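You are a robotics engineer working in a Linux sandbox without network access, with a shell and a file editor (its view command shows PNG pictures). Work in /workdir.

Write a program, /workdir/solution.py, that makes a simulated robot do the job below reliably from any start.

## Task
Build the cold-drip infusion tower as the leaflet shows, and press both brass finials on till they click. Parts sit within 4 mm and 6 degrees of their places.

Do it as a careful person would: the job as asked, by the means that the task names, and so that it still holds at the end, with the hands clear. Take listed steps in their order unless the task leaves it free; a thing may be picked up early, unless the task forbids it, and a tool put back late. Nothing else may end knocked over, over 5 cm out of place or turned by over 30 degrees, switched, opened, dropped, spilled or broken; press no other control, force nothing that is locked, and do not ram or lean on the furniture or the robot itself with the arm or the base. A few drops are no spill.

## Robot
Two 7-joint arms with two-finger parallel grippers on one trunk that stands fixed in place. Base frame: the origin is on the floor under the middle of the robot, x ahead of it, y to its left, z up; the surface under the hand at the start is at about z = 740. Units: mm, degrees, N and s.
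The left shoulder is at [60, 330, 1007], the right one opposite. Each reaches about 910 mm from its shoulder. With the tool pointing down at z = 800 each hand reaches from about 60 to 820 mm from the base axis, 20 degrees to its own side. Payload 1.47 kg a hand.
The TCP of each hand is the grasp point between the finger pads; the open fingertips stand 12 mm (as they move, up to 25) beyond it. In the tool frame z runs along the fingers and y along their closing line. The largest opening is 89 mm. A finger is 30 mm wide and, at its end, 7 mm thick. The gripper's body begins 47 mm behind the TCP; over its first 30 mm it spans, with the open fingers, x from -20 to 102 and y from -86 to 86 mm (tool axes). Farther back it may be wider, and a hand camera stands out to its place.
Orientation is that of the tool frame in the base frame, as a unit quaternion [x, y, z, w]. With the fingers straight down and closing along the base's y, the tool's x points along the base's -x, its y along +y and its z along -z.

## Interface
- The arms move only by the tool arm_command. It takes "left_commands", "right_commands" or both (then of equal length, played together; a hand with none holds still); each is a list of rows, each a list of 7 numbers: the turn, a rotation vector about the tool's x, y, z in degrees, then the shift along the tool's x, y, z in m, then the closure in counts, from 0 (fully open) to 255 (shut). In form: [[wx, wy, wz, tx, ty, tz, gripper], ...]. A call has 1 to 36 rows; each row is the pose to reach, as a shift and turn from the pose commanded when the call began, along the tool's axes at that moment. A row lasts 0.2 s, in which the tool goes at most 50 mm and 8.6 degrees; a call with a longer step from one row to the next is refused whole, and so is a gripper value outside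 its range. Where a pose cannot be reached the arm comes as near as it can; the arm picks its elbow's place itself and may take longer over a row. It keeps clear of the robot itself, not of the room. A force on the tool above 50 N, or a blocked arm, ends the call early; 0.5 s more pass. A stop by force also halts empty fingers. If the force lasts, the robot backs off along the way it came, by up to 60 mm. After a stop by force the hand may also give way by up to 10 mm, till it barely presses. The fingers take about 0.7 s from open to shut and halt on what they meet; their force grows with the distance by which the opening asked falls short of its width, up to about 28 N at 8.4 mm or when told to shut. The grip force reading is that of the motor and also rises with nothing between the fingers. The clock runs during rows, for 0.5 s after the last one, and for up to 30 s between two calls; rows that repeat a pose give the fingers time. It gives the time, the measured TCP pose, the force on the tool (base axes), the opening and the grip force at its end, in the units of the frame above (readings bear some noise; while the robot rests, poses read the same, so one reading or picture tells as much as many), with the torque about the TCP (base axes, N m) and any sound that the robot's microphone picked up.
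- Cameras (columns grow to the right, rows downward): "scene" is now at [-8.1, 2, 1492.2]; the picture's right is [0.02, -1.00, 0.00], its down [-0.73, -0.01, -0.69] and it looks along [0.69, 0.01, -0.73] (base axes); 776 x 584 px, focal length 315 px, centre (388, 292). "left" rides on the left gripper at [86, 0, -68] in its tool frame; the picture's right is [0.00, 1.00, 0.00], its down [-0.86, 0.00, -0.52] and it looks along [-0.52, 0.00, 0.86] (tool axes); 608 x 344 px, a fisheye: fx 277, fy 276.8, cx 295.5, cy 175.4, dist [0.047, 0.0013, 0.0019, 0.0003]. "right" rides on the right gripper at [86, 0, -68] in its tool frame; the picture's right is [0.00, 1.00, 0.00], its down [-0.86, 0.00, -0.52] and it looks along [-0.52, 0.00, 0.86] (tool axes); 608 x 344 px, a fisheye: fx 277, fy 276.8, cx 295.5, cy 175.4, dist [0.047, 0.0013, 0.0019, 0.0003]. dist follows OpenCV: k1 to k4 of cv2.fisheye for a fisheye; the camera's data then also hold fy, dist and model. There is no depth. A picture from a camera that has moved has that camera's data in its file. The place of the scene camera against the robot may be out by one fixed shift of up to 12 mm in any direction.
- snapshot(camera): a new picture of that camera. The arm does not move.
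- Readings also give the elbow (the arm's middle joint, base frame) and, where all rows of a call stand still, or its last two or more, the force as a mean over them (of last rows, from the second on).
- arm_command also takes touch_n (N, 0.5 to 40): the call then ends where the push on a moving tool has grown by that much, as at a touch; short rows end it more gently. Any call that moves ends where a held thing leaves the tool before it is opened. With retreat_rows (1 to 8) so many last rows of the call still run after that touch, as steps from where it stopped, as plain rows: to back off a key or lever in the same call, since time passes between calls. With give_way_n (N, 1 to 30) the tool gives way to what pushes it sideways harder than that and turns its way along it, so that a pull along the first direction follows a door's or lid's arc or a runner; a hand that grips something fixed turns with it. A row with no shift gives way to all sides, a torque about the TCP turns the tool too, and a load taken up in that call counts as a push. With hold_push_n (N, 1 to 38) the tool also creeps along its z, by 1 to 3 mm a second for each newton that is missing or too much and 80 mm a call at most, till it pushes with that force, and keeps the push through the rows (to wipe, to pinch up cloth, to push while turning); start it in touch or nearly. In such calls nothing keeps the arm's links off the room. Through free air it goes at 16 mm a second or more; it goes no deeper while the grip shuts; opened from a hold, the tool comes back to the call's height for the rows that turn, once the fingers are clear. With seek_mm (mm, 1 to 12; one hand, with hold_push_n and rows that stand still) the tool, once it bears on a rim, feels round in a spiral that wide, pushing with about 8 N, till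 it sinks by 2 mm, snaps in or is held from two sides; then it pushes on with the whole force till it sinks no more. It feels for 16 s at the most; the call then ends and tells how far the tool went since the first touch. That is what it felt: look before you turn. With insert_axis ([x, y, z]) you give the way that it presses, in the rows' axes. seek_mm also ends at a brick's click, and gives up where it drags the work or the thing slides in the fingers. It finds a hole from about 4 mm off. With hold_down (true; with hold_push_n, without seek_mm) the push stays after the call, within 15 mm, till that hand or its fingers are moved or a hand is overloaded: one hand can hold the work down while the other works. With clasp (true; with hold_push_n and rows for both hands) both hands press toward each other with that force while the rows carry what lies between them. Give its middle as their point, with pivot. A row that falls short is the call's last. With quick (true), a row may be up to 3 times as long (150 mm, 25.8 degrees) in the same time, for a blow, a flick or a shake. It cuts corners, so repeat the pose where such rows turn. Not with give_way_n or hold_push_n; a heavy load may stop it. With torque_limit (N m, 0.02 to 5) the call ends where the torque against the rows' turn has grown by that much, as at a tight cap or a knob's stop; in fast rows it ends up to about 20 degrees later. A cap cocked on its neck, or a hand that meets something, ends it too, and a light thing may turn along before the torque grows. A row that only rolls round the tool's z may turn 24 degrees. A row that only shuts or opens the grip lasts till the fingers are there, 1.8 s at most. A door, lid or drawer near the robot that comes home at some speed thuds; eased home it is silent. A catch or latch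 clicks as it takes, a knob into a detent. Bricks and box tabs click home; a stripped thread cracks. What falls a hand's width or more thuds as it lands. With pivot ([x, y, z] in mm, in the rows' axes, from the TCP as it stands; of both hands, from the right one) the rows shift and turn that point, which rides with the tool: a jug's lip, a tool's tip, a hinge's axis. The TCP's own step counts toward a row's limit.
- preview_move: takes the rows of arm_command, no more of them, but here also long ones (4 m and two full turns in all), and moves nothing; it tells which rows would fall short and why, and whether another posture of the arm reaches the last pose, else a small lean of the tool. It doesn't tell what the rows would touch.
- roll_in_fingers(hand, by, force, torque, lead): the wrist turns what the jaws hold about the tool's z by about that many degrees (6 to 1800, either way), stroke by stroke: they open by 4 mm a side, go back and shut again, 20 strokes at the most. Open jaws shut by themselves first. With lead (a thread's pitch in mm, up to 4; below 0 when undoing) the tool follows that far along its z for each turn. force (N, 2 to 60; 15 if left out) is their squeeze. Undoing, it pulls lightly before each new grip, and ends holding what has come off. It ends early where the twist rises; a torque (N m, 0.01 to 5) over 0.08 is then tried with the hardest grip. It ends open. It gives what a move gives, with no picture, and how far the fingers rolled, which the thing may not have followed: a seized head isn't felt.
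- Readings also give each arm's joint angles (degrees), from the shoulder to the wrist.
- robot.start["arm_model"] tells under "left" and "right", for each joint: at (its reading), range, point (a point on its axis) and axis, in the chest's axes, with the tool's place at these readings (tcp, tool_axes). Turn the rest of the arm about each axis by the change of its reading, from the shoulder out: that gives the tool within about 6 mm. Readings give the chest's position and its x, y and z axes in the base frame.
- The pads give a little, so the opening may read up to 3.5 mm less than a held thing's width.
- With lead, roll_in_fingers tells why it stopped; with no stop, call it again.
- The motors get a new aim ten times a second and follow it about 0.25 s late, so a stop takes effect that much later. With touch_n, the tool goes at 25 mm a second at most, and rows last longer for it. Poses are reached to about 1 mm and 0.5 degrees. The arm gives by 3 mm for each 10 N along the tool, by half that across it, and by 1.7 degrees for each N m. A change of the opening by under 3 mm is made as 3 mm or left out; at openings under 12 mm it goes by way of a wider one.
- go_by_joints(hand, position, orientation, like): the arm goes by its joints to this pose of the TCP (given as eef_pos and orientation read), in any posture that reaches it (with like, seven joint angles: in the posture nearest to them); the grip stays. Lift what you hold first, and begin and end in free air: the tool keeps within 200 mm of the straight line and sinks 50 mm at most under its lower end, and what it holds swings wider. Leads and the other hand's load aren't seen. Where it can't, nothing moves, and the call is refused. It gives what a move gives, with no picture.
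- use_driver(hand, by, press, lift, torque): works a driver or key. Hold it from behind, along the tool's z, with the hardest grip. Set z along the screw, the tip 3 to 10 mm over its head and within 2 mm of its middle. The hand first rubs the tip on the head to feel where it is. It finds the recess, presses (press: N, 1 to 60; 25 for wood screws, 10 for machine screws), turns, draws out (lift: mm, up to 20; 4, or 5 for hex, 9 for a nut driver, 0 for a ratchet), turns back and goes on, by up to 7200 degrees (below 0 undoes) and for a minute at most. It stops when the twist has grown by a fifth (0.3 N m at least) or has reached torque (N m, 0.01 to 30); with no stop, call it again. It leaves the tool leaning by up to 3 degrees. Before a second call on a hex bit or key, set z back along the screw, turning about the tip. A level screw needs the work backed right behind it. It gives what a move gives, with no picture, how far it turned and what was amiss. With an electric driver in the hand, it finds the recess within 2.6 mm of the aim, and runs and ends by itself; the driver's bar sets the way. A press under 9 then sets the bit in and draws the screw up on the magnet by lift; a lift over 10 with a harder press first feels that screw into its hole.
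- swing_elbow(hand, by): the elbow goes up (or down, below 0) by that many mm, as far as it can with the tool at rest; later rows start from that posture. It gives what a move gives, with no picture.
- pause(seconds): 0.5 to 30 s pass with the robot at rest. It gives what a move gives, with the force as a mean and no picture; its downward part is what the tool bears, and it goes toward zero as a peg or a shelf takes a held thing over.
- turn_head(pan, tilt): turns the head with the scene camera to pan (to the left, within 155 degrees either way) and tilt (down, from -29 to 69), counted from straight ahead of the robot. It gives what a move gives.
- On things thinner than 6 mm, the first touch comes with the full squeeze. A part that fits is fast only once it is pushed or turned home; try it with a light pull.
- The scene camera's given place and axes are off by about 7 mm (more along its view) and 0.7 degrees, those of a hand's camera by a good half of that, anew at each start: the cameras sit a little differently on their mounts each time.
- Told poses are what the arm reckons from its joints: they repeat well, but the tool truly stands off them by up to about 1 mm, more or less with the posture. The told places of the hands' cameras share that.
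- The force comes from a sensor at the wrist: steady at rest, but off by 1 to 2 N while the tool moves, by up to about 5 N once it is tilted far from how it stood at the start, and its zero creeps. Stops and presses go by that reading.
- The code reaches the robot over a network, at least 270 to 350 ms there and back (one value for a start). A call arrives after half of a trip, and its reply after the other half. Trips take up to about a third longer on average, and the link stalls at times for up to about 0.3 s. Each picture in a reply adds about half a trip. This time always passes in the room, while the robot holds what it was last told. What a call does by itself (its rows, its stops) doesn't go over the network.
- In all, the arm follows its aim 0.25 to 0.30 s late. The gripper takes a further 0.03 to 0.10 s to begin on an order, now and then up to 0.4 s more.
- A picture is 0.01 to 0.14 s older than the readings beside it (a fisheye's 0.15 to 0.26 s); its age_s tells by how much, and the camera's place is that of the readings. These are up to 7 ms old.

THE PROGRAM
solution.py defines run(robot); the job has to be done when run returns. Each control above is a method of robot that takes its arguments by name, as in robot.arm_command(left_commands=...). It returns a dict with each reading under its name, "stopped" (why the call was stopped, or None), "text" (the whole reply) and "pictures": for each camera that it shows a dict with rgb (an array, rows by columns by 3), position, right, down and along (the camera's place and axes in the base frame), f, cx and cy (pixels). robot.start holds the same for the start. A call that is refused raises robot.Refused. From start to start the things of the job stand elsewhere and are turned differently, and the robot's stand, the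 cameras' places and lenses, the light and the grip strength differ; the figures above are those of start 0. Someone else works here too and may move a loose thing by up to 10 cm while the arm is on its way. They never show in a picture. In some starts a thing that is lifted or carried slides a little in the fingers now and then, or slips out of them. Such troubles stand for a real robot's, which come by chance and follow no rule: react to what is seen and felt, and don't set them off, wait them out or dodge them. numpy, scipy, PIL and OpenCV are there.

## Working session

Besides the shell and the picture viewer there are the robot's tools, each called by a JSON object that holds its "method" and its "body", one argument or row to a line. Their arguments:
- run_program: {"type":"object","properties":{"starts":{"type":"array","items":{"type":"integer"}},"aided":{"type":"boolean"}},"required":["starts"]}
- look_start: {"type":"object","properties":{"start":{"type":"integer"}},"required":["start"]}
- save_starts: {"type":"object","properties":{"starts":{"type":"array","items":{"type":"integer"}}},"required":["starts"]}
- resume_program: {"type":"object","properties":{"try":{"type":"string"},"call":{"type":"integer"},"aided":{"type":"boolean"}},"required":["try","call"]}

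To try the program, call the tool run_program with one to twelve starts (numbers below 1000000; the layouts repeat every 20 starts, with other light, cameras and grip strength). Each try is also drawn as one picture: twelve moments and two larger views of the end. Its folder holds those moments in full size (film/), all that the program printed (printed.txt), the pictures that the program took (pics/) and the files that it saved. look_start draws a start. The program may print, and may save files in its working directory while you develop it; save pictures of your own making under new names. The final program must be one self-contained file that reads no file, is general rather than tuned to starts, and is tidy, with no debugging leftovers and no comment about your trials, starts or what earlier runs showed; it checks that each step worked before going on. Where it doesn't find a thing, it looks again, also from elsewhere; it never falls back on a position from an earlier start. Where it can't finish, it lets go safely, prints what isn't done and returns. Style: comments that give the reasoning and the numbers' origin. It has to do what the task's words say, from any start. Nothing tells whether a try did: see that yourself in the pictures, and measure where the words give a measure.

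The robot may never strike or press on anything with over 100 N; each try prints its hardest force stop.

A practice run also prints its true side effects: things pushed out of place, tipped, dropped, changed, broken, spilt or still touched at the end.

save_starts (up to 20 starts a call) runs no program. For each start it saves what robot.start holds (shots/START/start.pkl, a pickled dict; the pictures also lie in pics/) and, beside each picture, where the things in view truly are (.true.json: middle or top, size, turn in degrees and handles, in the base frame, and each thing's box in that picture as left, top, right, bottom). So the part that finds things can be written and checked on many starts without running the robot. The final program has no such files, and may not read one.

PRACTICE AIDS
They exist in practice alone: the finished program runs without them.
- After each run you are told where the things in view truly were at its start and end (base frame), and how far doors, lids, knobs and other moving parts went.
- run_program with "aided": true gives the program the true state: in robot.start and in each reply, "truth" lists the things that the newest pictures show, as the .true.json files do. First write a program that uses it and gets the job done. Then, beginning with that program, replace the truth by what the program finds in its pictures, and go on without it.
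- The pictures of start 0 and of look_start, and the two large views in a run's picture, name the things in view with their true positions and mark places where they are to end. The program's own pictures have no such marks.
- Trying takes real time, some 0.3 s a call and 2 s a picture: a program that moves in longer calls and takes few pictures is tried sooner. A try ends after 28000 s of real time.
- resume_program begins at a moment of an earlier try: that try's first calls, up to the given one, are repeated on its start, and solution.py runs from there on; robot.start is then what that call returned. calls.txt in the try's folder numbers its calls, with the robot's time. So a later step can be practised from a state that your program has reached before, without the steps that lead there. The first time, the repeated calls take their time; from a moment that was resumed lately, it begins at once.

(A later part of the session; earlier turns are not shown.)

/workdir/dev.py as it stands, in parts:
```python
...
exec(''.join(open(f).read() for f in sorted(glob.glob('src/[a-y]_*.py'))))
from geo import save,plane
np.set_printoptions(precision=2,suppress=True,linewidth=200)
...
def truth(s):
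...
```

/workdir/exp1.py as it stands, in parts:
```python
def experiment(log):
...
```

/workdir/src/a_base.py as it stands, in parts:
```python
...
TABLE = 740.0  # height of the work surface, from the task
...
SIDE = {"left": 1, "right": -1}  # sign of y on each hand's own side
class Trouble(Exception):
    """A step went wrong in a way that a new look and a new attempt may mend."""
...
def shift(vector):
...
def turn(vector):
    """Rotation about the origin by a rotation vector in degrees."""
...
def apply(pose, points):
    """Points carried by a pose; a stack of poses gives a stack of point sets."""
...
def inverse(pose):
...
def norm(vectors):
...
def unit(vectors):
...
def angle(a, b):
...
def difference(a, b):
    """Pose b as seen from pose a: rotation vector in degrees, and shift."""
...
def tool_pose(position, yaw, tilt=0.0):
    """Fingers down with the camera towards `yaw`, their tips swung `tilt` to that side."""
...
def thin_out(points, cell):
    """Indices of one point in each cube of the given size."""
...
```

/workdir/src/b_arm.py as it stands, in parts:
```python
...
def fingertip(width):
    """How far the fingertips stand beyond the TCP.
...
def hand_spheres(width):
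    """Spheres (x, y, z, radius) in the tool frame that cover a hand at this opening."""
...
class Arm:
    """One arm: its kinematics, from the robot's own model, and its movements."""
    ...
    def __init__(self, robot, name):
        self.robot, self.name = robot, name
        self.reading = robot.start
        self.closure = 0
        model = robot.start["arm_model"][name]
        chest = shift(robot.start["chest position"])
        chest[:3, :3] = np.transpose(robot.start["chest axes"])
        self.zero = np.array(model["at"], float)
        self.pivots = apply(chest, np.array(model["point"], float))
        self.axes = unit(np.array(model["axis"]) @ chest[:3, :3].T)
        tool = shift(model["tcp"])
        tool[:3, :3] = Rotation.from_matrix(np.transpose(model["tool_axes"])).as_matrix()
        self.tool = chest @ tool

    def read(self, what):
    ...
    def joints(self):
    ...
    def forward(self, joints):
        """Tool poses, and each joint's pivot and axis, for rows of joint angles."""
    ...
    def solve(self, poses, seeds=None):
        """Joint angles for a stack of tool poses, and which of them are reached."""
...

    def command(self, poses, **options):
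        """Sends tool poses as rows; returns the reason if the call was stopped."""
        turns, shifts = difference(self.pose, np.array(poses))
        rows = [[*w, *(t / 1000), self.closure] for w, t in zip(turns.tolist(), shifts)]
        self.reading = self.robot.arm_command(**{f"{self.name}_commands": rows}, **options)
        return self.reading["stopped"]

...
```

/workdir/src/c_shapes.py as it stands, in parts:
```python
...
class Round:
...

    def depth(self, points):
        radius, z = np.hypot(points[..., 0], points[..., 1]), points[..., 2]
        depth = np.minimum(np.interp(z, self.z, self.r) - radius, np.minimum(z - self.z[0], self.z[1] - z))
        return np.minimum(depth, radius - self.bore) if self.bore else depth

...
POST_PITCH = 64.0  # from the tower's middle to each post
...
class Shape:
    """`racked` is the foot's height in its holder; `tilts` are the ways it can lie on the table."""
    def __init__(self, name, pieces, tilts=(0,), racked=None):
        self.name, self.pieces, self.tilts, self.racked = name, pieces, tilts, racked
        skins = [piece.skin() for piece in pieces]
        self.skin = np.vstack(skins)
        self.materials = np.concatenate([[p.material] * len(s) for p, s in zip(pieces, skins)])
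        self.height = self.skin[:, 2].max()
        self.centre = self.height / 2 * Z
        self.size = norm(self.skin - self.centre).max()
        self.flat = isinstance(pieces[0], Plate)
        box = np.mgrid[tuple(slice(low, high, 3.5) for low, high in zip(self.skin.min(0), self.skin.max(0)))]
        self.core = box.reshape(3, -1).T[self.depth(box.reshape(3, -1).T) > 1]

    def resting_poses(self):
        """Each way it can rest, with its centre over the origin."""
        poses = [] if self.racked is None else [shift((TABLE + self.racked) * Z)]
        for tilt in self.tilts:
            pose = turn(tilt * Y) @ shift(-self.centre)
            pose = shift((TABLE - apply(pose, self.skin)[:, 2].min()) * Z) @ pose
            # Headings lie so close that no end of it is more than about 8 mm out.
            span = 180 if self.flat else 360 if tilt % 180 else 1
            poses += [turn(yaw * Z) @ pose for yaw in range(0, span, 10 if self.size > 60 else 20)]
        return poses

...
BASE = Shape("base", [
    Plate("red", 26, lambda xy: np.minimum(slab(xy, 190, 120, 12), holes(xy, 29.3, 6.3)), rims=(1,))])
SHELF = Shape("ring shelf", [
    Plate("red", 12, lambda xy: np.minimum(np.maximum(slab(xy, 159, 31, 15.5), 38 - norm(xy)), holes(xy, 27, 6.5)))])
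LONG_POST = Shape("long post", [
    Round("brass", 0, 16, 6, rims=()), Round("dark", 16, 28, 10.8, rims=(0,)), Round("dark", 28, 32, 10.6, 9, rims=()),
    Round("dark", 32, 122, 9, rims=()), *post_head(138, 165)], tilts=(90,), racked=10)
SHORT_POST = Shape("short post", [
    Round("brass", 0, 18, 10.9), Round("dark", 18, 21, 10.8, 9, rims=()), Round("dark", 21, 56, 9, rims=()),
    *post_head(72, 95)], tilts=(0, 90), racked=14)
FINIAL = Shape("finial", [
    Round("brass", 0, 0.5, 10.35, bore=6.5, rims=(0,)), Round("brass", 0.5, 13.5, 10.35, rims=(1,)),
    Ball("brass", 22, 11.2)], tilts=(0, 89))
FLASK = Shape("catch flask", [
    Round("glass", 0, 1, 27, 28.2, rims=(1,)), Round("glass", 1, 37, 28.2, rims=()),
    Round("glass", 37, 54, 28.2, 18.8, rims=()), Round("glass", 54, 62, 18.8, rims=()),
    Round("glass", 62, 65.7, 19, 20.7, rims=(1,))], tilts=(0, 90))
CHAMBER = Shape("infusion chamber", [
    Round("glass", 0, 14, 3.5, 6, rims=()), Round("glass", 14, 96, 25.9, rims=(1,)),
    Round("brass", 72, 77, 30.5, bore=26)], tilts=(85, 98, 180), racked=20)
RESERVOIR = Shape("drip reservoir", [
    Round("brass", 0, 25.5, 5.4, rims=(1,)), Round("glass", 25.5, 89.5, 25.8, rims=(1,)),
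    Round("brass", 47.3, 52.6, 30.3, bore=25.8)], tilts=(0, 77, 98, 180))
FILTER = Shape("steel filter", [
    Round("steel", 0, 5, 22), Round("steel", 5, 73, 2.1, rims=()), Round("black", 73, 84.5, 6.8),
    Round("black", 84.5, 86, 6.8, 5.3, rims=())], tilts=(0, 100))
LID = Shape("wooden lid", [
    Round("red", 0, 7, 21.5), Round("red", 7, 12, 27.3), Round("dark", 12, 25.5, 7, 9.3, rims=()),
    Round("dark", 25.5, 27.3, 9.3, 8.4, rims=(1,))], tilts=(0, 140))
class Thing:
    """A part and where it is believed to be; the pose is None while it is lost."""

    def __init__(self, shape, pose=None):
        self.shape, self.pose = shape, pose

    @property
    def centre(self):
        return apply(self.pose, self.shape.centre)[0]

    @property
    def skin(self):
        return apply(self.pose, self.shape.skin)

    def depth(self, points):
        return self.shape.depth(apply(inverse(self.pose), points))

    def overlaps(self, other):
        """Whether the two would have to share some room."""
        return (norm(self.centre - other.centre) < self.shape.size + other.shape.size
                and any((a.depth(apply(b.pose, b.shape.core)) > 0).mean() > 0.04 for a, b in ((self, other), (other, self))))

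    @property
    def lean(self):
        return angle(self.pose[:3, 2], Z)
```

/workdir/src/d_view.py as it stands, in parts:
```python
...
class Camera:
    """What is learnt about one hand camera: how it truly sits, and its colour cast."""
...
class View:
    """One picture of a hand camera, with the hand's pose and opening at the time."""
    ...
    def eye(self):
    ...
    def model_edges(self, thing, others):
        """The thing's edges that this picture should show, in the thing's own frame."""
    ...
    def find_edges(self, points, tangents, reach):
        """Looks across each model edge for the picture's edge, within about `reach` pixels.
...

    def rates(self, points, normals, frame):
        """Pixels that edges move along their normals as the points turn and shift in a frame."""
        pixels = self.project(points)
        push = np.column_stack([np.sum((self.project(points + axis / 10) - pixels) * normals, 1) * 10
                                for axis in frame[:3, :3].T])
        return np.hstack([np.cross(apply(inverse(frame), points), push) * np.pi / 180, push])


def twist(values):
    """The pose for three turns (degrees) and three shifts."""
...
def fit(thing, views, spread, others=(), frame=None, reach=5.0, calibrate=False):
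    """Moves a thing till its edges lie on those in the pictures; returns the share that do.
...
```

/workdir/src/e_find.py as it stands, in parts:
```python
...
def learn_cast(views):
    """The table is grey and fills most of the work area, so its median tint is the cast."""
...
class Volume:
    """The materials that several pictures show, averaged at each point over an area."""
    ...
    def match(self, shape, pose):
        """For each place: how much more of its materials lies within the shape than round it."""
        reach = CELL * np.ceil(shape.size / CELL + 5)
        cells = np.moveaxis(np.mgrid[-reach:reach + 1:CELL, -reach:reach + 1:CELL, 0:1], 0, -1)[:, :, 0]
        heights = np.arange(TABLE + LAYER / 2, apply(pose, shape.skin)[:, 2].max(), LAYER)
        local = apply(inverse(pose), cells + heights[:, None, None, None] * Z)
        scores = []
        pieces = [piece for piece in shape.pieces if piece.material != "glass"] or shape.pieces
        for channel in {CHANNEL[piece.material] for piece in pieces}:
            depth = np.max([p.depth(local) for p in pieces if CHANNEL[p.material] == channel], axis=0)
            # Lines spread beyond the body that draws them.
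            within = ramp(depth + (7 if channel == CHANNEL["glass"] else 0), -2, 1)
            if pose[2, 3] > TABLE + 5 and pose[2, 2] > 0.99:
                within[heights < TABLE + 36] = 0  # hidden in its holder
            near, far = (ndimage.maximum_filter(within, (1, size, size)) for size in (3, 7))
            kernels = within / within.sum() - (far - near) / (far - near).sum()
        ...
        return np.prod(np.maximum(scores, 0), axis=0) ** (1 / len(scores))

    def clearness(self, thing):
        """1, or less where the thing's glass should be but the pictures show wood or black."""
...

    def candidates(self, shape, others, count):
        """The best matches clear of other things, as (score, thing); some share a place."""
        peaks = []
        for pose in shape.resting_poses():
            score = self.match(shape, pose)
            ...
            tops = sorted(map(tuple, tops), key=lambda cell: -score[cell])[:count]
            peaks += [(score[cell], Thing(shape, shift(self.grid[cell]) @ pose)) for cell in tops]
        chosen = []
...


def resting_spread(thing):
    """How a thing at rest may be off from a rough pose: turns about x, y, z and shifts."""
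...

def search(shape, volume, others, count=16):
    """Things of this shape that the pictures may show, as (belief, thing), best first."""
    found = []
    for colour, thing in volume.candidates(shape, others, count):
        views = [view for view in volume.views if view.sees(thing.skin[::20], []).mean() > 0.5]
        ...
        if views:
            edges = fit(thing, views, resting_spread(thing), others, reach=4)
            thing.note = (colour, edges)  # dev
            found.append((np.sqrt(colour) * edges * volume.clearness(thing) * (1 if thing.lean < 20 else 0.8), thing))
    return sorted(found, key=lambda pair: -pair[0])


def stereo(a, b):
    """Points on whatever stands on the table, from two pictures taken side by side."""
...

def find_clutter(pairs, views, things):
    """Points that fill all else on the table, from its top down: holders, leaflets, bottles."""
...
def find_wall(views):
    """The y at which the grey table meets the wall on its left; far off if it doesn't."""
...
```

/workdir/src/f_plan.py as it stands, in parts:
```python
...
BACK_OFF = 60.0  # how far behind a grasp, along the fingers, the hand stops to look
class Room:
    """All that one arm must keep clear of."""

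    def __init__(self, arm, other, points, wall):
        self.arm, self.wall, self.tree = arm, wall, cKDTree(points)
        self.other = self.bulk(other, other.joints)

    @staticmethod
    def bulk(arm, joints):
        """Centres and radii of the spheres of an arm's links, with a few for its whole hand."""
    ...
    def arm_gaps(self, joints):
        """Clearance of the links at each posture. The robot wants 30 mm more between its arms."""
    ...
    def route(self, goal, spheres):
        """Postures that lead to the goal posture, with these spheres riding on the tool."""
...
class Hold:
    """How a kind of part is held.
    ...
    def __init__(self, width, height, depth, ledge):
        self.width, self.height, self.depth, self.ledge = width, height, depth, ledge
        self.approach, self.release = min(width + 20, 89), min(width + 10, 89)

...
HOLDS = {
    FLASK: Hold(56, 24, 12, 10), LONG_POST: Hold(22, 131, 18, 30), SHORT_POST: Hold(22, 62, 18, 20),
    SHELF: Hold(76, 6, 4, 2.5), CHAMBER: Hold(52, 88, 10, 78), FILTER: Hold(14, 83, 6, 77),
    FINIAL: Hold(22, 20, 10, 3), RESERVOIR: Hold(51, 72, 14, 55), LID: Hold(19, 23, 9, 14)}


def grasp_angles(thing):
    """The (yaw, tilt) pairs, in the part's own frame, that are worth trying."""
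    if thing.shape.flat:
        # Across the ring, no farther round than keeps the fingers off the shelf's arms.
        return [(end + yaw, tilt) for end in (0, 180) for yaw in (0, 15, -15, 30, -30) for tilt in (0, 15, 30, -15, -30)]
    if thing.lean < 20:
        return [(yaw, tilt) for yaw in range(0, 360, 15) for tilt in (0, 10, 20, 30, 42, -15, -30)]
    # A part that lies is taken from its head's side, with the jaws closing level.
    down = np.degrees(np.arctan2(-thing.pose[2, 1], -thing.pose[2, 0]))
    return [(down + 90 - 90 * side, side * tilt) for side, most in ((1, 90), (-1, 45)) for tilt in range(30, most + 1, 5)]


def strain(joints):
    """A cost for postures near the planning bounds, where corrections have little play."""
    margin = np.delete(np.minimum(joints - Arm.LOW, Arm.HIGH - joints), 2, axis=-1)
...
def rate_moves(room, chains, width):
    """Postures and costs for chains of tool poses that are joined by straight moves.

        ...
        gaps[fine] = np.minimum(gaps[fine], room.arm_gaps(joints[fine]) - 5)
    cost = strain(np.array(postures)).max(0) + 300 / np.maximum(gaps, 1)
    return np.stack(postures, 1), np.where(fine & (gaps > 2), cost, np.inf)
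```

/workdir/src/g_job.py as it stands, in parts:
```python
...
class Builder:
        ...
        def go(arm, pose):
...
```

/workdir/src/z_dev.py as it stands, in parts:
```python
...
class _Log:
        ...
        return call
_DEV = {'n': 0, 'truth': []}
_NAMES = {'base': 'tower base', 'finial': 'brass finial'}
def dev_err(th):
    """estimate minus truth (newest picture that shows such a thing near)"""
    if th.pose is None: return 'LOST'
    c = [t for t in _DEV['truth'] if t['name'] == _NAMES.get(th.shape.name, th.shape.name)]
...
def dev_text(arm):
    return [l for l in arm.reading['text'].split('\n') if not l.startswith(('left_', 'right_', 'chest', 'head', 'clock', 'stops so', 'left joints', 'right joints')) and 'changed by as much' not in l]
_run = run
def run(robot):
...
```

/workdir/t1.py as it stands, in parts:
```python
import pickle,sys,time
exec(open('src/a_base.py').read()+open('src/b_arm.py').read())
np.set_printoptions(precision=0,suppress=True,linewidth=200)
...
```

View /workdir/runs/018_start21/film.png

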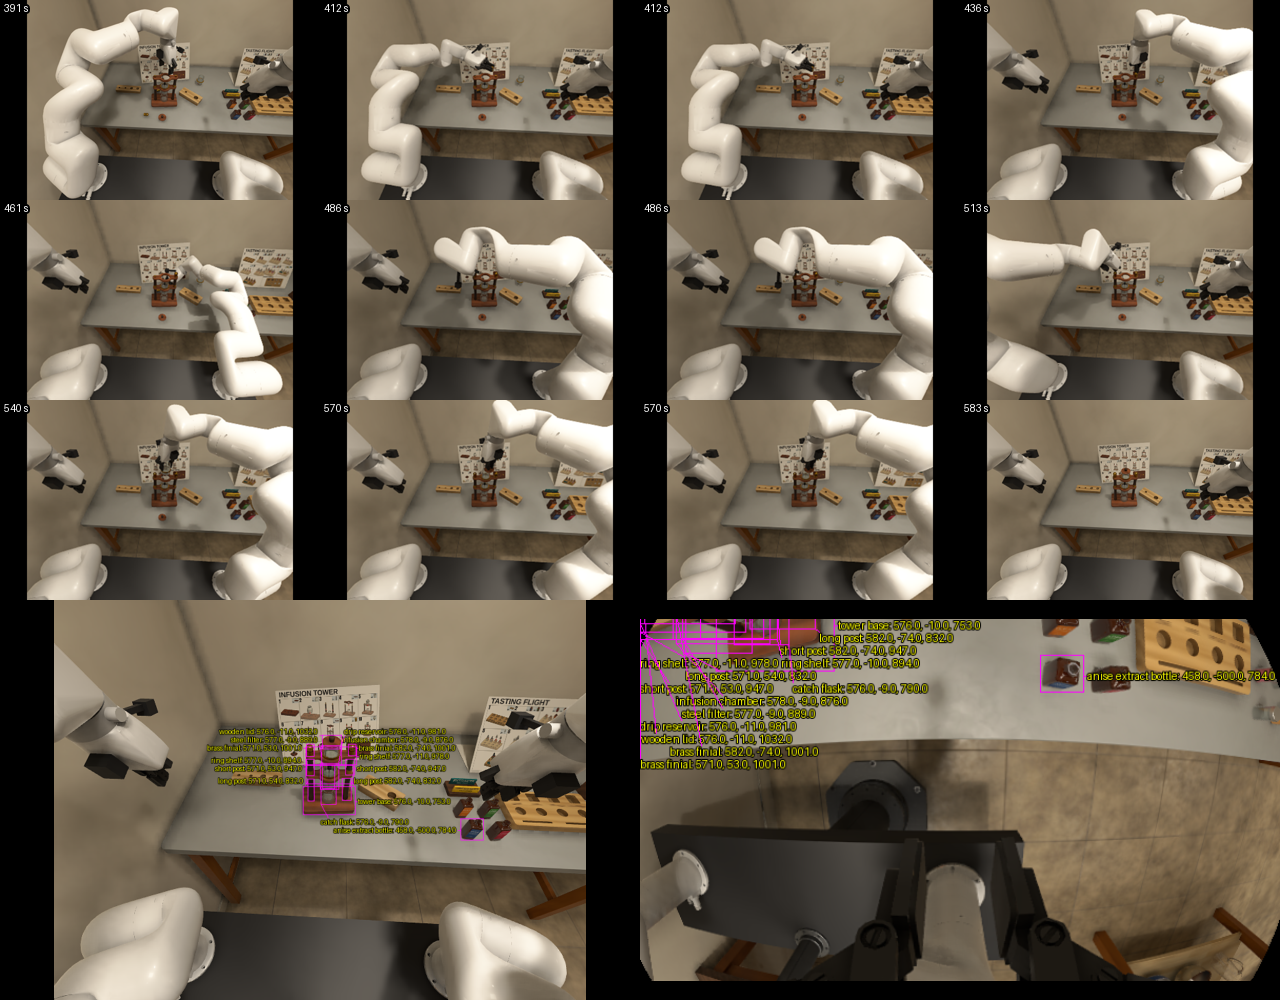

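```bash
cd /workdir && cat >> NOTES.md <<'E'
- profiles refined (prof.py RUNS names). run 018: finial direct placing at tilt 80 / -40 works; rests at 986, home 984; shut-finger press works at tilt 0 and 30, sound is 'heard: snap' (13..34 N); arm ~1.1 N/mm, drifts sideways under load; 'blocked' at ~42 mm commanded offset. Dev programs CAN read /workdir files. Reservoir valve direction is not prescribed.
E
python3 - <<'E'
p='src/b_arm.py'; s=open(p).read()
s=s.replace('''        self.closure = 0
        model''','''        self.closure = 0
        self.load, self.grip = None, None  # the part in the fingers, and its pose in the tool frame
        self.doubts = []  # postures at which something went wrong, to be shunned in the next attempt
        model''')
a=s.index('    def command(self')
s=s[:a]+'''    def take(self, reply, touch=False):
        """Keeps a call's readings, and returns whether it ended at a touch that was asked for."""
        self.reading = reply
        if self.load and self.width < 3:
            name, self.load.pose, self.load = self.load.shape.name, None, None
            raise Trouble(f"the {name} has slipped out of the fingers")
        if reply["stopped"] and not touch:
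            raise Trouble(f"the {self.name} arm was {reply['stopped']}")
        return bool(reply["stopped"])

    def command(self, poses, **options):
        """Sends tool poses as rows."""
        turns, shifts = difference(self.pose, np.array(poses))
        rows = [[*w, *(t / 1000), self.closure] for w, t in zip(turns.tolist(), shifts)]
        return self.take(self.robot.arm_command(**{f"{self.name}_commands": rows}, **options), "touch_n" in options)

    def line(self, goal, step=12.0, **options):
        """Moves straight to a pose, `step` mm a row, and lets the tool settle there."""
        start = self.pose
        spin, move = difference(start, goal)
        count = int(min(33, np.ceil(max(norm(move) / step, norm(spin) / 5, 1e-6))))
        poses = [start @ shift(move * k) @ turn(spin * k) for k in np.arange(1, count + 1) / count]
        return self.command(poses + [goal], **options)

    def swing(self, joints, pose=None, splits=2):
        """Goes to a posture by the joints, each turning evenly from where it stands."""
        if pose is None:
            pose = self.forward(joints)[0][0]
        try:
            self.take(self.robot.go_by_joints(
                hand=self.name, position=pose[:3, 3].tolist(), like=joints.tolist(),
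                orientation=Rotation.from_matrix(pose[:3, :3]).as_quat().tolist()))
        except self.robot.Refused as refusal:
            if not splits:
                raise Trouble(f"the {self.name} arm would not move: {refusal}") from None
            # The robot limits how far one move may bow out, so halves may do where the whole won't.
            self.swing((self.joints + joints) / 2, None, splits - 1)
            self.swing(joints, pose, splits - 1)
        if norm(self.pose[:3, 3] - pose[:3, 3]) > 10:
            raise Trouble(f"the {self.name} arm did not arrive")

    def set_width(self, width):
        """Opens or shuts the fingers; the 255 counts span the 89 mm evenly."""
        self.closure = int(np.clip(round((89 - width) / 89 * 255), 0, 255))
        self.command([self.pose] * 3)
'''
open(p,'w').write(s)

p='src/c_shapes.py'; s=open(p).read()
a=s.index('    def resting_poses'); b=s.index('    def depth(self, points):\n        return np.max([piece')
s=s[:a]+'''    def resting_poses(self, astray=False):
        """Each way it can rest, with its centre over the origin.

        A part that has gone astray leans on something, or lies on the base or a holder.
        """
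        poses = [] if self.racked is None or astray else [shift((TABLE + self.racked) * Z)]
        ways = [(tilt, 28 * astray) for tilt in self.tilts]
        if astray:
            ways += [(tilt, 0) for tilt in ((10, 20, 35) if self.flat else range(15, 180, 15))]
        for tilt, floor in ways:
            pose = turn(tilt * Y) @ shift(-self.centre)
            pose = shift((TABLE + floor - apply(pose, self.skin)[:, 2].min()) * Z) @ pose
            # Headings lie so close that no end of it is more than about 8 mm out.
            span = 360 if tilt % 180 else 180 if self.flat else 1
            poses += [turn(yaw * Z) @ pose for yaw in range(0, span, 10 if self.size > 60 else 20)]
        return poses

'''+s[b:]
s=s.replace('''    def __init__(self, shape, pose=None):
        self.shape, self.pose = shape, pose
''','''    def __init__(self, shape, pose=None, astray=False):
        self.shape, self.pose, self.astray = shape, pose, astray
''')
s=s.replace('''        self.flat = isinstance(pieces[0], Plate)
''','''        self.flat = isinstance(pieces[0], Plate)
        self.glassy = "glass" in self.materials
''')
s=s.replace('''    @property
    def skin(self):''','''    @property
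    def top(self):
        return apply(self.pose, self.shape.height * Z)[0]

    @property
    def skin(self):''')
open(p,'w').write(s)

p='src/e_find.py'; s=open(p).read()
s=s.replace("def candidates(self, shape, others, count):","def candidates(self, shape, others, count, astray):")
s=s.replace("for pose in shape.resting_poses():","for pose in shape.resting_poses(astray):")
s=s.replace("Thing(shape, shift(self.grid[cell]) @ pose))","Thing(shape, shift(self.grid[cell]) @ pose, astray))")
s=s.replace('''    if thing.shape.flat:
        return [0, 0, 8, 8, 8, 0]
''','''    if thing.astray:
        return [8, 8, 10, 8, 8, 6]
    if thing.shape.flat:
        return [0, 0, 8, 8, 8, 0]
''')
s=s.replace("def search(shape, volume, others, count=16):","def search(shape, volume, others, count=16, astray=False):")
s=s.replace("volume.candidates(shape, others, count):","volume.candidates(shape, others, count, astray):")
s=s.replace("""            edges = fit(thing, views, resting_spread(thing), others, reach=4)
            thing.note = (colour, edges)  # dev
            found.append((np.sqrt(colour) * edges * volume.clearness(thing) * (1 if thing.lean < 20 else 0.8), thing))
""","""            edges = fit(thing, views, resting_spread(thing), others, reach=4)
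            thing.note = (colour, edges)  # dev
            likelihood = 0.65 if astray else 1 if thing.lean < 20 else 0.8
            found.append((np.sqrt(colour) * edges * volume.clearness(thing) * likelihood, thing))
""")
s=s.replace("if pose[2, 3] > TABLE + 5 and pose[2, 2] > 0.99:","if shape.racked and pose[2, 2] > 0.99 and pose[2, 3] == TABLE + shape.racked:")
s=s.replace('''def stereo(a, b):''','''def plain(thing):
    """The share of its edges that a part shows at the least from close by; glass shows fewer."""
    return 0.33 if thing.shape.glassy else 0.45


def locate(part, view, others):
    """Measures a loose part from close by, and looks round for it if it is not there.

    Returns the share of its edges that were found.
    """
    def measured(thing):
        return fit(thing, [view], resting_spread(thing), others, reach=6), thing

    share, best = measured(Thing(part.shape, part.pose, part.astray))
    volume = Volume([view], part.centre[:2] + [[-150], [150]])  # things get moved by up to 100 mm
    for astray in (False, True):
        # Where the part shows plainly, only a better pose at that same place can replace it.
        rivals = [measured(thing) for _, thing in search(part.shape, volume, others, 8, astray)
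                  if share < plain(part) or thing.overlaps(best)]
        share, best = max([(share, best), *((value - 0.08, thing) for value, thing in rivals)], key=lambda pair: pair[0])
        if share > plain(part) + 0.1:
            break
    share, best = measured(best)
    part.pose, part.astray = best.pose, best.astray
    return share


def stereo(a, b):''')
open(p,'w').write(s)

p='src/f_plan.py'; s=open(p).read()
a=s.index('def grasp_angles'); b=s.index('def strain')
s=s[:a]+'''def grasp_angles(thing):
    """The (yaw, tilt) pairs, in the part's own frame, that are worth trying."""
    if thing.shape.flat:
        # Across the ring, no farther round than keeps the fingers off the shelf's arms.
        return [(end + yaw, tilt) for end in (0, 180) for yaw in (0, 15, -15, 30, -30) for tilt in (0, 15, 30, -15, -30)]
    if thing.lean < 20:
        return [(yaw, tilt) for yaw in range(0, 360, 15) for tilt in (0, 10, 20, 30, 42, -15, -30)]
    # A part that lies is taken with the jaws closing level and the hand leaning 60 degrees at most.
    down = np.degrees(np.arctan2(-thing.pose[2, 1], -thing.pose[2, 0]))
    return [(down + 90 - 90 * side, side * tilt) for side in (1, -1) for tilt in range(0, 181, 5)
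            if abs(tilt - thing.lean) < 61]


'''+s[b:]
s=s.replace('''    cost = strain(np.array(postures)).max(0) + 300 / np.maximum(gaps, 1)
    return np.stack(postures, 1), np.where(fine & (gaps > 2), cost, np.inf)
''','''    cost = strain(np.array(postures)).max(0) + 300 / np.maximum(gaps, 2) + 200 * np.maximum(2 - gaps, 0)
    cost += 0.1 * abs(postures[0][:, [4, 6]]).sum(1)
    cost += sum(80 * (abs(postures[0] - doubt).max(1) < 20) for doubt in arm.doubts)
    return postures[0], np.where(fine & (gaps > 0), cost, np.inf)
''')
s=s.replace('"""Postures and costs for chains','"""First postures and costs for chains')
s=s.replace('''    def __init__(self, arm, other, points, wall):
        self.arm, self.wall, self.tree = arm, wall, cKDTree(points)
        self.other = self.bulk(other, other.joints)
''','''    def __init__(self, arm, other, posture, points, wall):
        self.arm, self.wall, self.tree = arm, wall, cKDTree(points)
        self.other = self.bulk(other, posture)
''')
s=s.replace("min(width + 10, 89)","min(width + 9, 89)")
s=s.replace("FINIAL: Hold(22, 20, 10, 3)","FINIAL: Hold(22.5, 22, 10, 3)")
open(p,'w').write(s)
E
cat > src/g_scene.py <<'E'

# ------------------------------------------------------------------ the tower and the table

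class Seat:
    """Where one part belongs: on these seats' parts, `along` from their middle.

    `height` is that of its foot above the table, and `entry` the height at which
    it first meets the tower on its way down.
    """

    def __init__(self, shape, height=0.0, entry=0.0, on=(), along=0.0):
        self.shape, self.height, self.depth, self.on, self.along = shape, height, entry - height, on, along
        self.part, self.clicked = None, False

    @property
    def pose(self):
        """It goes where the tops of the parts under it truly are: the posts have some play."""
        tops = np.array([seat.part.top for seat in self.on])
        line = tops[0] - tops[1] if len(tops) == 2 else self.on[0].part.pose[:3, 0]
        return (shift([*tops[:, :2].mean(0), TABLE + self.height])
                @ turn(np.degrees(np.arctan2(line[1], line[0])) * Z) @ shift(self.along * X))

    @property
    def done(self):
        return self.part is not None and (self.clicked or self.shape is not FINIAL)


class Spot:
    """A place off the tower to set a part down; it may be a holder, at most 20 mm deep."""

    depth, on = 20.0, ()

    def __init__(self, shape, pose):
        self.shape, self.pose = shape, pose


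def leaflet():
    """The leaflet's eleven steps. A finial rests 2 mm above the shelf until it is pressed."""
    ends = (POST_PITCH, -POST_PITCH)
    base = Seat(BASE)
    flask = Seat(FLASK, 17, 26, [base])
    long_posts = [Seat(LONG_POST, 10, 26, [base], end) for end in ends]
    lower = Seat(SHELF, 148, 175, long_posts)
    chamber = Seat(CHAMBER, 88, 160, [lower])
    strainer = Seat(FILTER, 106, 184, [chamber])
    short_posts = [Seat(SHORT_POST, 160, 175, [lower], end) for end in ends]
    upper = Seat(SHELF, 232, 255, short_posts)
    finials = [Seat(FINIAL, 246, 255, [upper], end) for end in ends]
    reservoir = Seat(RESERVOIR, 196.7, 244, [upper])
    lid = Seat(LID, 279, 286, [reservoir])
    return [base, flask, *long_posts, lower, chamber, strainer, *short_posts, upper, *finials, reservoir, lid]


class Scene:
    """What is believed to be where: the tower, the loose parts, and all else."""

    def __init__(self):
        self.seats, self.loose = leaflet(), []
        self.clutter, self.wall = np.empty((0, 3)), np.inf
        self.phantoms = []  # matches from afar that proved false from close by

    @property
    def base(self):
        return self.seats[0].part

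    def tower(self):
        return [seat.part for seat in self.seats if seat.part]

    def things(self, *but):
        return [thing for thing in self.tower() + self.loose if thing.pose is not None and thing not in but]

    def points(self, *but):
        return np.vstack([self.clutter, *(thing.skin for thing in self.things(*but))])

    def move_tower(self, pose):
        """Puts the base at this pose; all that stands on it goes along."""
        move = pose @ inverse(self.base.pose)
        for thing in self.tower():
            thing.pose = move @ thing.pose

    def find_base(self, sweeps):
        """Finds the base. While it is bare, it serves to calibrate each camera."""
        views = sum(sweeps, [])
        found = search(BASE, Volume(views), [], 3)
        if not found or found[0][0] < 0.2:
            raise Trouble("the tower's base is not to be seen")
        base = found[0][1]
        if self.base:
            # Its two ends are alike, so the nearer heading is kept.
            base.pose = base.pose @ turn(180 * Z * (base.pose[:3, 0] @ self.base.pose[:3, 0] < 0))
            self.move_tower(base.pose)
            self.follow_base(views)
        else:
            for own in sweeps:
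                fit(base, own, [0, 0, 5, 10, 10, 0], reach=6, calibrate=True)
            self.seats[0].part = base

    def follow_base(self, views):
        """The base is not fixed to the table, and may be nudged."""
        base = Thing(BASE, self.base.pose)
        share = fit(base, views, [0, 0, 1, 1.5, 1.5, 0], self.things(self.base), reach=3)
        print("   base", round(share, 2), dev_err(base))  # dev
        if share > 0.5:
            self.move_tower(base.pose)

    def measure_seat(self, seat, view):
        """Measures the parts that carry a seat."""
        self.follow_base([view])
        for under in seat.on:
            part = Thing(under.shape, under.part.pose)
            spread = [0, 0, 1, 1.5, 1.5, 0] if part.shape.flat else [0.5, 0.5, 0, 1, 1, 0]
            share = fit(part, [view], spread, self.things(under.part), frame=shift(part.pose[:3, 3]), reach=4)
            print("   on", part.shape.name, round(share, 2), dev_err(part))  # dev
            if share < 0.7 * plain(part):
                raise Trouble(f"the {part.shape.name} does not show where it stood")
            under.part.pose = part.pose

    def check_seat(self, seat, views):
        """Measures a part on the tower; returns it as seen, and the share of its edges found."""
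        part = Thing(seat.shape, seat.pose, astray=True)
        return part, fit(part, views, [2, 2, 2, 1.5, 1.5, 1.5], self.things(seat.part), reach=4)

    def check_tower(self, views):
        """Strikes off the parts that have left the tower, and those that they carried."""
        for seat in self.seats[1:]:
            if seat.part and not all(under.part for under in seat.on):
                seat.part = None
            elif seat.part:
                part, share = self.check_seat(seat, views)
                print("   tower", seat.shape.name, round(share, 2), dev_err(part))  # dev
                # Deep in the tower, the flask and the filter show too little to be judged.
                if share < 0.5 * plain(part) and seat.shape not in (FLASK, FILTER):
                    seat.part = None
            seat.clicked &= seat.part is not None

    def find_parts(self, views):
        """Finds a loose part for each empty seat. The plainest come first, and rule out false matches."""
        def doubted(belief, thing):
            return belief / 2 ** sum(thing.shape is ghost.shape and thing.overlaps(ghost) for ghost in self.phantoms)

        volume, self.loose = Volume(views), []
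        for shape in (SHELF, LONG_POST, SHORT_POST, LID, FINIAL, FILTER, CHAMBER, RESERVOIR, FLASK):
            found, searches = [], [False, True]
            for _ in range(sum(seat.shape is shape and not seat.part for seat in self.seats)):
                found = [pair for pair in found if not any(map(pair[1].overlaps, self.things()))]
                # The odd poses are tried only where no plain one matches well.
                while searches and max((belief for belief, _ in found), default=0) < (0.15 if shape.glassy else 0.27):
                    found += [(doubted(*pair), pair[1]) for pair in search(shape, volume, self.things(), 16, searches.pop(0))]
                self.loose += [thing for _, thing in sorted(found, key=lambda pair: -pair[0])[:1]]
                print("  survey", shape.name, [round(float(b), 2) for b in sorted([b for b, _ in found])[::-1][:3]], searches, dev_err(self.loose[-1]))  # dev

    def update(self, sweeps):
        """Brings all up to date from each hand's sweep of pictures over the table."""
        views = sum(sweeps, [])
        self.loose = []
        self.find_base(sweeps)
        self.check_tower(views)
        self.find_parts(views)
        pairs = [(a, b) for sweep in sweeps for a, b in itertools.pairwise(sweep) if norm(a.eye - b.eye) < 90]
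        self.clutter = find_clutter(pairs, views, self.things())
        self.wall = find_wall([view for view in views if view.eye[1] > 200]) - 4
E
git mv src/g_job.py src/h_job.py 2>/dev/null || mv src/g_job.py src/h_job.py
cat > src/h_job.py <<'E'


# ------------------------------------------------------------------ the job

def survey_poses(side):
    """Tool poses that look over the table from above all that stands on it.

    The first two and the last three are 80 mm apart, for stereo. They face many ways,
    which is what shows how the camera sits.
    """
    return [tool_pose([400, 70 * side, 1090], -170 * side, -12), tool_pose([400, -10 * side, 1090], -170 * side, -12),
            tool_pose([560, 60 * side, 1080], -90 * side, 10), tool_pose([520, 120 * side, 1080], 50 * side),
            *(tool_pose([x, y * side, 1070], 0, 30) for x, y in ((560, 220), (560, 300), (480, 300)))]


def rest_posture(arm):
    """Out of the other arm's way, and clear of the tower."""
    return arm.solve(tool_pose([310, 330 * SIDE[arm.name], 1140], 0, 15)[None])[0][0]


def pick_chain(tool):
    """Tool poses to look from, to grasp at, and to lift to: out of any holder."""
    return [tool @ shift(-BACK_OFF * Z), tool, shift(45 * Z) @ tool]


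def place_chain(seat, spin, grip):
    """Tool poses to look from, to enter from, to let go at, and to draw back to."""
    tool = seat.pose @ turn(spin * Z) @ inverse(grip)
    over = shift((seat.depth + 5) * Z) @ tool
    # From a little way back the part does not hide its seat from the camera.
    return [shift(18 * Z + 30 * unit(np.cross(tool[:3, 1], Z))) @ over, over, tool, tool @ shift(-BACK_OFF * Z)]


def plan_place(room, seat, grip):
    """The best cost, spin about the part's own axis, and first posture for a part held like this."""
    spins = (0, 180) if seat.shape.flat else range(0, 360, 15)
    chains = np.array([place_chain(seat, spin, grip) for spin in spins])
    postures, costs = rate_moves(room, chains, HOLDS[seat.shape].release)
    return costs.min(), spins[costs.argmin()], postures[costs.argmin()]


def plan_pick(room, seat, part):
    """The best cost, grasp angles and first posture for bringing a part to a seat."""
    hold, angles = HOLDS[part.shape], grasp_angles(part)
    grasps = np.array([hold.grasp(part.pose, *pair) for pair in angles])
    postures, costs = rate_moves(room, np.array([pick_chain(part.pose @ grasp) for grasp in grasps]), hold.approach)
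    spheres = hand_spheres(hold.approach)
    costs[(part.shape.depth(apply(grasps, spheres[:, :3])) + spheres[:, 3]).max(1) > 0] = np.inf
    placing = {}
    for k in np.flatnonzero(np.isfinite(costs)):
        yaw, tilt = angles[k]
        key = (yaw if part.shape.flat else 0, tilt)
        if key not in placing:
            # With the camera far under the hand, it sees the seat too flatly and comes near the tower.
            flat = tilt < -45 and isinstance(seat, Seat)
            placing[key] = np.inf if flat else plan_place(room, seat, inverse(grasps[k]))[0]
        # Upright hands grip and see best.
        lean = angle((part.pose @ grasps[k])[:3, 2], -Z) + abs(tilt) + (20 if tilt < 0 else 0)
        costs[k] += placing[key] + 0.4 * lean
    return costs.min(), angles[costs.argmin()], postures[costs.argmin()]


class Builder:
    # Where to try next when a part will not go in, in mm along and across the camera's
    # sight. The chamfers catch about 2 mm, and the pictures tell least along the sight.
    NUDGES = [(0, 0), (0, 0), (2, 0), (-2, 0), (0, 2), (0, -2), (3.5, 0), (-3.5, 0)]

    def __init__(self, robot):
        self.robot, self.scene = robot, Scene()
        self.arms = [Arm(robot, name) for name in SIDE]
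        self.cameras = {name: Camera() for name in SIDE}
        self.surveys = 0
        self.origin = None  # the spot from which the held part was taken

    # ---- looking and moving

    def other(self, arm):
        return self.arms[arm is self.arms[0]]

    def room(self, arm, *but, ahead=False):
        """The room as it is, or as it will be once the other arm rests."""
        other = self.other(arm)
        return Room(arm, other, rest_posture(other) if ahead else other.joints, self.scene.points(*but), self.scene.wall)

    def look(self, arm):
        if arm.load:
            arm.load.pose = arm.pose @ arm.grip
        picture = self.robot.snapshot(camera=arm.name)["pictures"][arm.name]
        return View(picture, self.cameras[arm.name], arm.pose, arm.width)

    def travel(self, arm, joints, pose=None):
        """Goes through free air to a posture, with whatever the hand holds."""
        spheres = hand_spheres(arm.width)
        if arm.load:
            load = apply(arm.grip, arm.load.shape.skin[thin_out(arm.load.shape.skin, 10)])
            spheres = np.vstack([spheres, np.column_stack([load, np.full(len(load), 2)])])
        arm.doubts.append(joints)
        *stops, _ = self.room(arm, arm.load).route(joints, spheres)
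        for stop in stops:
            arm.swing(stop)
        arm.swing(joints, pose)
        arm.doubts.pop()

    def rest(self, arm):
        if abs(arm.joints - rest_posture(arm)).max() > 5:
            self.travel(arm, rest_posture(arm))

    def sweep(self, arm):
        """Pictures of the table from this hand; each new survey takes them from other places."""
        top = self.scene.points()[:, 2].max(initial=0) if self.scene.base else 0
        aside = 45 * turn(137 * self.surveys * Z)[:3, 0] * (self.surveys > 0)
        views = []
        self.rest(self.other(arm))
        for pose in survey_poses(SIDE[arm.name]):
            pose = shift(aside + np.clip(top - 1010, 0, 40) * Z) @ pose
            posture, reached = arm.solve(pose[None])
            if reached[0] and self.room(arm).arm_gaps(posture)[0] > 5:
                self.travel(arm, posture[0], pose)
                views.append(self.look(arm))
        learn_cast(views)
        return views

    def survey(self):
        for arm in self.arms:
            if arm.closure:
                self.rest(arm)
                arm.set_width(89)
        sweeps = [self.sweep(arm) for arm in self.arms]
        self.surveys += 1
        self.scene.update(sweeps)

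    # ---- taking a part

    def best_pick(self, seat, parts):
        """The cheapest (cost, grasp angles, first posture, part, arm) for one of these parts."""
        plans = [(*plan_pick(self.room(arm, part, ahead=True), seat, part), part, arm) for part in parts for arm in self.arms]
        return min(plans, key=lambda plan: plan[0])

    def find_spot(self, seat, part):
        """A spot on the table to which the part can be brought, and from which it can go to its seat."""
        tree = cKDTree(self.scene.points(part)[:, :2])
        places = np.mgrid[400:640:20, -300:320:20].reshape(2, -1).T
        room = tree.query(places)[0] - part.shape.size
        before, best = part.pose, (np.inf, None)
        for _ in range(4):
            place = places[room.argmax()]
            room[norm(places - place) < 100] = 0
            for pose in part.shape.resting_poses()[bool(part.shape.racked)::3]:
                spot = Spot(part.shape, shift([*place, 0]) @ pose)
                part.pose = spot.pose
                cost = self.best_pick(seat, [part])[0]
                part.pose = before
                if cost < best[0]:
                    best = min(best, (cost + self.best_pick(spot, [part])[0], spot), key=lambda pair: pair[0])
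            if best[0] < 350:
                break
        print("SPOT", best[0], best[1] and best[1].pose[:3, 2:].T)  # dev
        return best

    def pick(self, seat):
        """Picks up a part for the seat; returns where it is to go, which may be a spot on the way."""
        for _ in range(4):
            parts = [part for part in self.scene.loose if part.shape is seat.shape and part.pose is not None]
            if not parts:
                raise Trouble(f"no {seat.shape.name} is to be seen")
            goal, (cost, angles, posture, part, arm) = seat, self.best_pick(seat, parts)
            # Beyond this cost the fingers would pass within a millimetre or two of something.
            for loose in parts if cost > 300 else ():
                detour, spot = self.find_spot(seat, loose)
                if detour < cost:
                    goal, (cost, angles, posture, part, arm) = spot, self.best_pick(spot, [loose])
                    break
            print("PICK", part.shape.name, arm.name, np.round(cost), np.round(angles), posture.round(), "call", _DEV["n"])  # dev
            if not np.isfinite(cost):
                raise Trouble(f"no grasp brings the {seat.shape.name} to its place")
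            hold, before = HOLDS[part.shape], Thing(part.shape, part.pose)
            tool = part.pose @ hold.grasp(part.pose, *angles)
            self.rest(self.other(arm))
            arm.set_width(hold.approach)
            self.travel(arm, posture, pick_chain(tool)[0])
            share = locate(part, self.look(arm), self.scene.things(part))
            print("   look", round(share, 2), "moved", part.centre - before.centre, part.astray, dev_err(part))  # dev
            if share < 0.8 * plain(part):
                self.scene.phantoms.append(before)
                raise Trouble(f"the {part.shape.name} is not where it was seen")
            spin, move = difference(tool, part.pose @ hold.grasp(part.pose, *angles))
            if norm(move) < 6 and norm(spin) < 10 and self.grasp(arm, part, angles):
                return arm, goal
        raise Trouble(f"the {seat.shape.name} does not stay where it is seen")

    def grasp(self, arm, part, angles):
        """Goes in from where the hand has looked, and lifts the part; False if it has been moved."""
        hold, start = HOLDS[part.shape], arm.pose
        arm.doubts.append(arm.joints)
        touched = arm.line(part.pose @ hold.grasp(part.pose, *angles), step=5, touch_n=5)
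        seen = Thing(part.shape, part.pose)
        spread = np.minimum(resting_spread(part), [2, 2, 2, 1.5, 1.5, 1.5])
        share = fit(seen, [self.look(arm)], spread, self.scene.things(part), reach=6)
        print("   near", round(share, 2), "moved", seen.centre - part.centre, dev_err(seen), touched)  # dev
        if touched or share < 0.7 * plain(part):
            arm.line(start)
            if touched:
                raise Trouble(f"something is in the way of the {part.shape.name}")
            return False
        part.pose = seen.pose
        tool = part.pose @ hold.grasp(part.pose, *angles)
        if norm(tool[:3, 3] - arm.pose[:3, 3]) > 2:
            arm.line(tool, step=2, touch_n=5)
        arm.set_width(0)
        print("   grip", arm.width, np.concatenate(difference(tool, arm.pose)))  # dev
        if abs(arm.width - hold.width) > 4:
            arm.set_width(hold.approach)
            arm.line(start)
            raise Trouble(f"the fingers did not close on the {part.shape.name}")
        arm.doubts.pop()
        # The jaws centre the part between them and square it to their pads.
        grip = inverse(arm.pose) @ part.pose
        pivot = apply(grip, hold.height * Z)[0]
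        square = turn(np.degrees(np.cross(grip[:3, 2], grip[:3, 2] * [1, 0, 1])))
        arm.load, arm.grip = part, shift(pivot * [1, 0, 1]) @ square @ shift(-pivot) @ grip
        self.origin = Spot(part.shape, part.pose)
        arm.line(pick_chain(arm.pose)[2], step=10)
        return True

    # ---- setting it down

    def measure_load(self, arm):
        """Finds how the part sits in the fingers: it can slide along the pads and swing between them."""
        view, part = self.look(arm), arm.load
        frame = arm.pose @ shift(apply(arm.grip, HOLDS[part.shape].height * Z)[0] * [1, 0, 1])
        spread = [0.3, 2, 1 if part.shape.flat else 0.3, 1.2, 0.3, 1.2]
        before = dev_err(part)  # dev
        slid = [Thing(part.shape, frame @ twist([0, swing, 0, x, 0, z]) @ inverse(frame) @ part.pose)
                for swing in range(-24, 25, 6) for x in (-6, 0, 6) for z in range(-8, 21, 4)]
        slid = sorted(slid, key=lambda thing: -view.agreement(thing))[:4]
        share = fit(part, [view], spread, frame=frame, reach=5)
        for rival in slid:
            # A slide is believed only if it explains the picture clearly better.
            value = fit(rival, [view], 2 * np.array(spread), frame=frame, reach=5) - 0.08
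            if value > share:
                share, part.pose = value, rival.pose
        print("   held", round(share, 2), np.concatenate(difference(frame, part.pose @ inverse(arm.grip) @ inverse(view.tool) @ frame)), "before", before, "after", dev_err(part))  # dev
        arm.grip = inverse(arm.pose) @ part.pose
        return view

    def hover(self, arm, seat):
        """Brings the part near its seat and measures both; returns the spin with which it goes in."""
        for _ in range(4):
            cost, spin, posture = plan_place(self.room(arm, arm.load), seat, arm.grip)
            print("PLACE", np.round(cost), spin, posture.round(), "call", _DEV["n"])  # dev
            if not np.isfinite(cost):
                break
            self.travel(arm, posture, place_chain(seat, spin, arm.grip)[0])
            view = self.measure_load(arm)
            if seat.on:
                self.scene.measure_seat(seat, view)
            turned, move = difference(arm.pose, place_chain(seat, spin, arm.grip)[0])
            if norm(turned) < 5 and norm(move) < 12:
                return spin
        raise Trouble(f"the {seat.shape.name} can't be brought to its place as it is held")

    def lower(self, arm, seat):
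        """Lowers the part by feel till it rests on its seat, trying round about if it is caught."""
        for nudge in self.NUDGES:
            spin = self.hover(arm, seat)
            _, over, seated, _ = place_chain(seat, spin, arm.grip)
            sight = unit(np.cross(Z, seated[:3, 1]))
            nudged = shift(nudge[0] * sight + nudge[1] * seated[:3, 1])
            arm.line(nudged @ over, step=10)
            print("   over", nudge, (arm.pose @ arm.grip - nudged @ over @ arm.grip)[:3, 3], dev_tip(self, arm, seat))  # dev
            # Slowly where it enters and where it lands, since a stop takes a quarter second.
            heights = [seat.depth + 5]
            while heights[-1] > -5:
                slow = not 6 < heights[-1] < seat.depth - 3
                heights.append(heights[-1] - (1.3 if slow else min(4.5, heights[-1] - 5)))
            touched = arm.command([shift(height * Z) @ nudged @ seated for height in heights[1:]], touch_n=5)
            short = arm.pose[2, 3] - seated[2, 3]
            print("   down", round(short, 1), touched, arm.read("force"), arm.width, dev_text(arm))  # dev
            if short > 3 or not touched:
                # It may have slid in the fingers and be home all the same.
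                self.measure_load(arm)
                short = arm.load.pose[2, 3] - seat.pose[2, 3]
                print("   short", round(short, 1))  # dev
            if short < 3 and angle((arm.pose @ arm.grip)[:3, 2], seat.pose[:3, 2]) < 5:
                return
            arm.line(shift((over[2, 3] - arm.pose[2, 3] + 15) * Z) @ arm.pose, step=5)
        arm.doubts.append(arm.joints)
        raise Trouble(f"the {seat.shape.name} does not go into its place")

    def place(self, arm, seat):
        part = arm.load
        self.lower(arm, seat)
        part.pose, part.astray, arm.load = seat.pose, False, None
        if seat.on:
            self.scene.loose.remove(part)
            seat.part = part
        arm.set_width(HOLDS[part.shape].release)
        arm.line(arm.pose @ shift(-BACK_OFF * Z))
        if seat.on:
            seen, share = self.scene.check_seat(seat, [self.look(arm)])
            print("   set", round(share, 2), np.concatenate(difference(seat.pose, seen.pose)), dev_err(seen))  # dev
            # The task's own limits, 4 mm and 6 degrees.
            if share < 0.6 * plain(part) or norm(seen.centre - part.centre) > 4 or seen.lean > 6:
                raise Trouble(f"the {part.shape.name} does not seem to sit in its place")

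    def press(self, seat):
        """Presses a finial down with the shut fingertips until it clicks."""
        finial = seat.part

        def tool(yaw, tilt):
            # A hand that has to lean to reach so far presses with the lower edge of its tips.
            return tool_pose(finial.top, yaw, tilt) @ shift([15 * (tilt > 0), 0, -fingertip(0)])

        angles = np.array(list(itertools.product(range(0, 360, 15), range(0, 61, 15))))
        chains = np.array([[shift(40 * Z) @ tool(*pair), tool(*pair)] for pair in angles])
        plans = []
        for arm in self.arms:
            postures, costs = rate_moves(self.room(arm, finial, ahead=True), chains, 0)
            k = np.argmin(costs + angles[:, 1])
            plans.append((costs[k] + angles[k, 1], angles[k], postures[k], arm))
        cost, pair, posture, arm = min(plans, key=lambda plan: plan[0])
        print("PRESS", arm.name, np.round(cost), pair, posture.round(), "call", _DEV["n"])  # dev
        if not np.isfinite(cost):
            raise Trouble("no hand reaches the top of the finial")
        self.rest(self.other(arm))
        self.travel(arm, posture, shift(40 * Z) @ tool(*pair))
        view = self.look(arm)
        self.scene.measure_seat(seat, view)
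        finial.pose = seat.pose
        share = fit(finial, [view], [0, 0, 0, 1, 1, 0.5], self.scene.things(finial), reach=4)
        print("   finial", round(share, 2), dev_err(finial))  # dev
        if share < 0.6 * plain(finial):
            raise Trouble("the finial is not on its pin")
        arm.set_width(0)
        arm.line(shift(6 * Z) @ tool(*pair), step=10)
        idle = arm.read("force")[2]
        arm.line(shift(-6 * Z) @ tool(*pair), step=1, touch_n=3)
        start, pushed = arm.pose, np.zeros(3)
        try:
            for _ in range(25):
                force, drift = arm.read("force")[2] - idle, (arm.pose - start)[:3, 3]
                print("   push", round(force, 1), drift, dev_text(arm))  # dev
                seat.clicked = any(sound in arm.reading["text"] for sound in ("snap", "click"))
                # Push fits take 45 N at most; the finial has only 2 mm to go.
                if seat.clicked or force > 45 or norm(drift) > 6:
                    break
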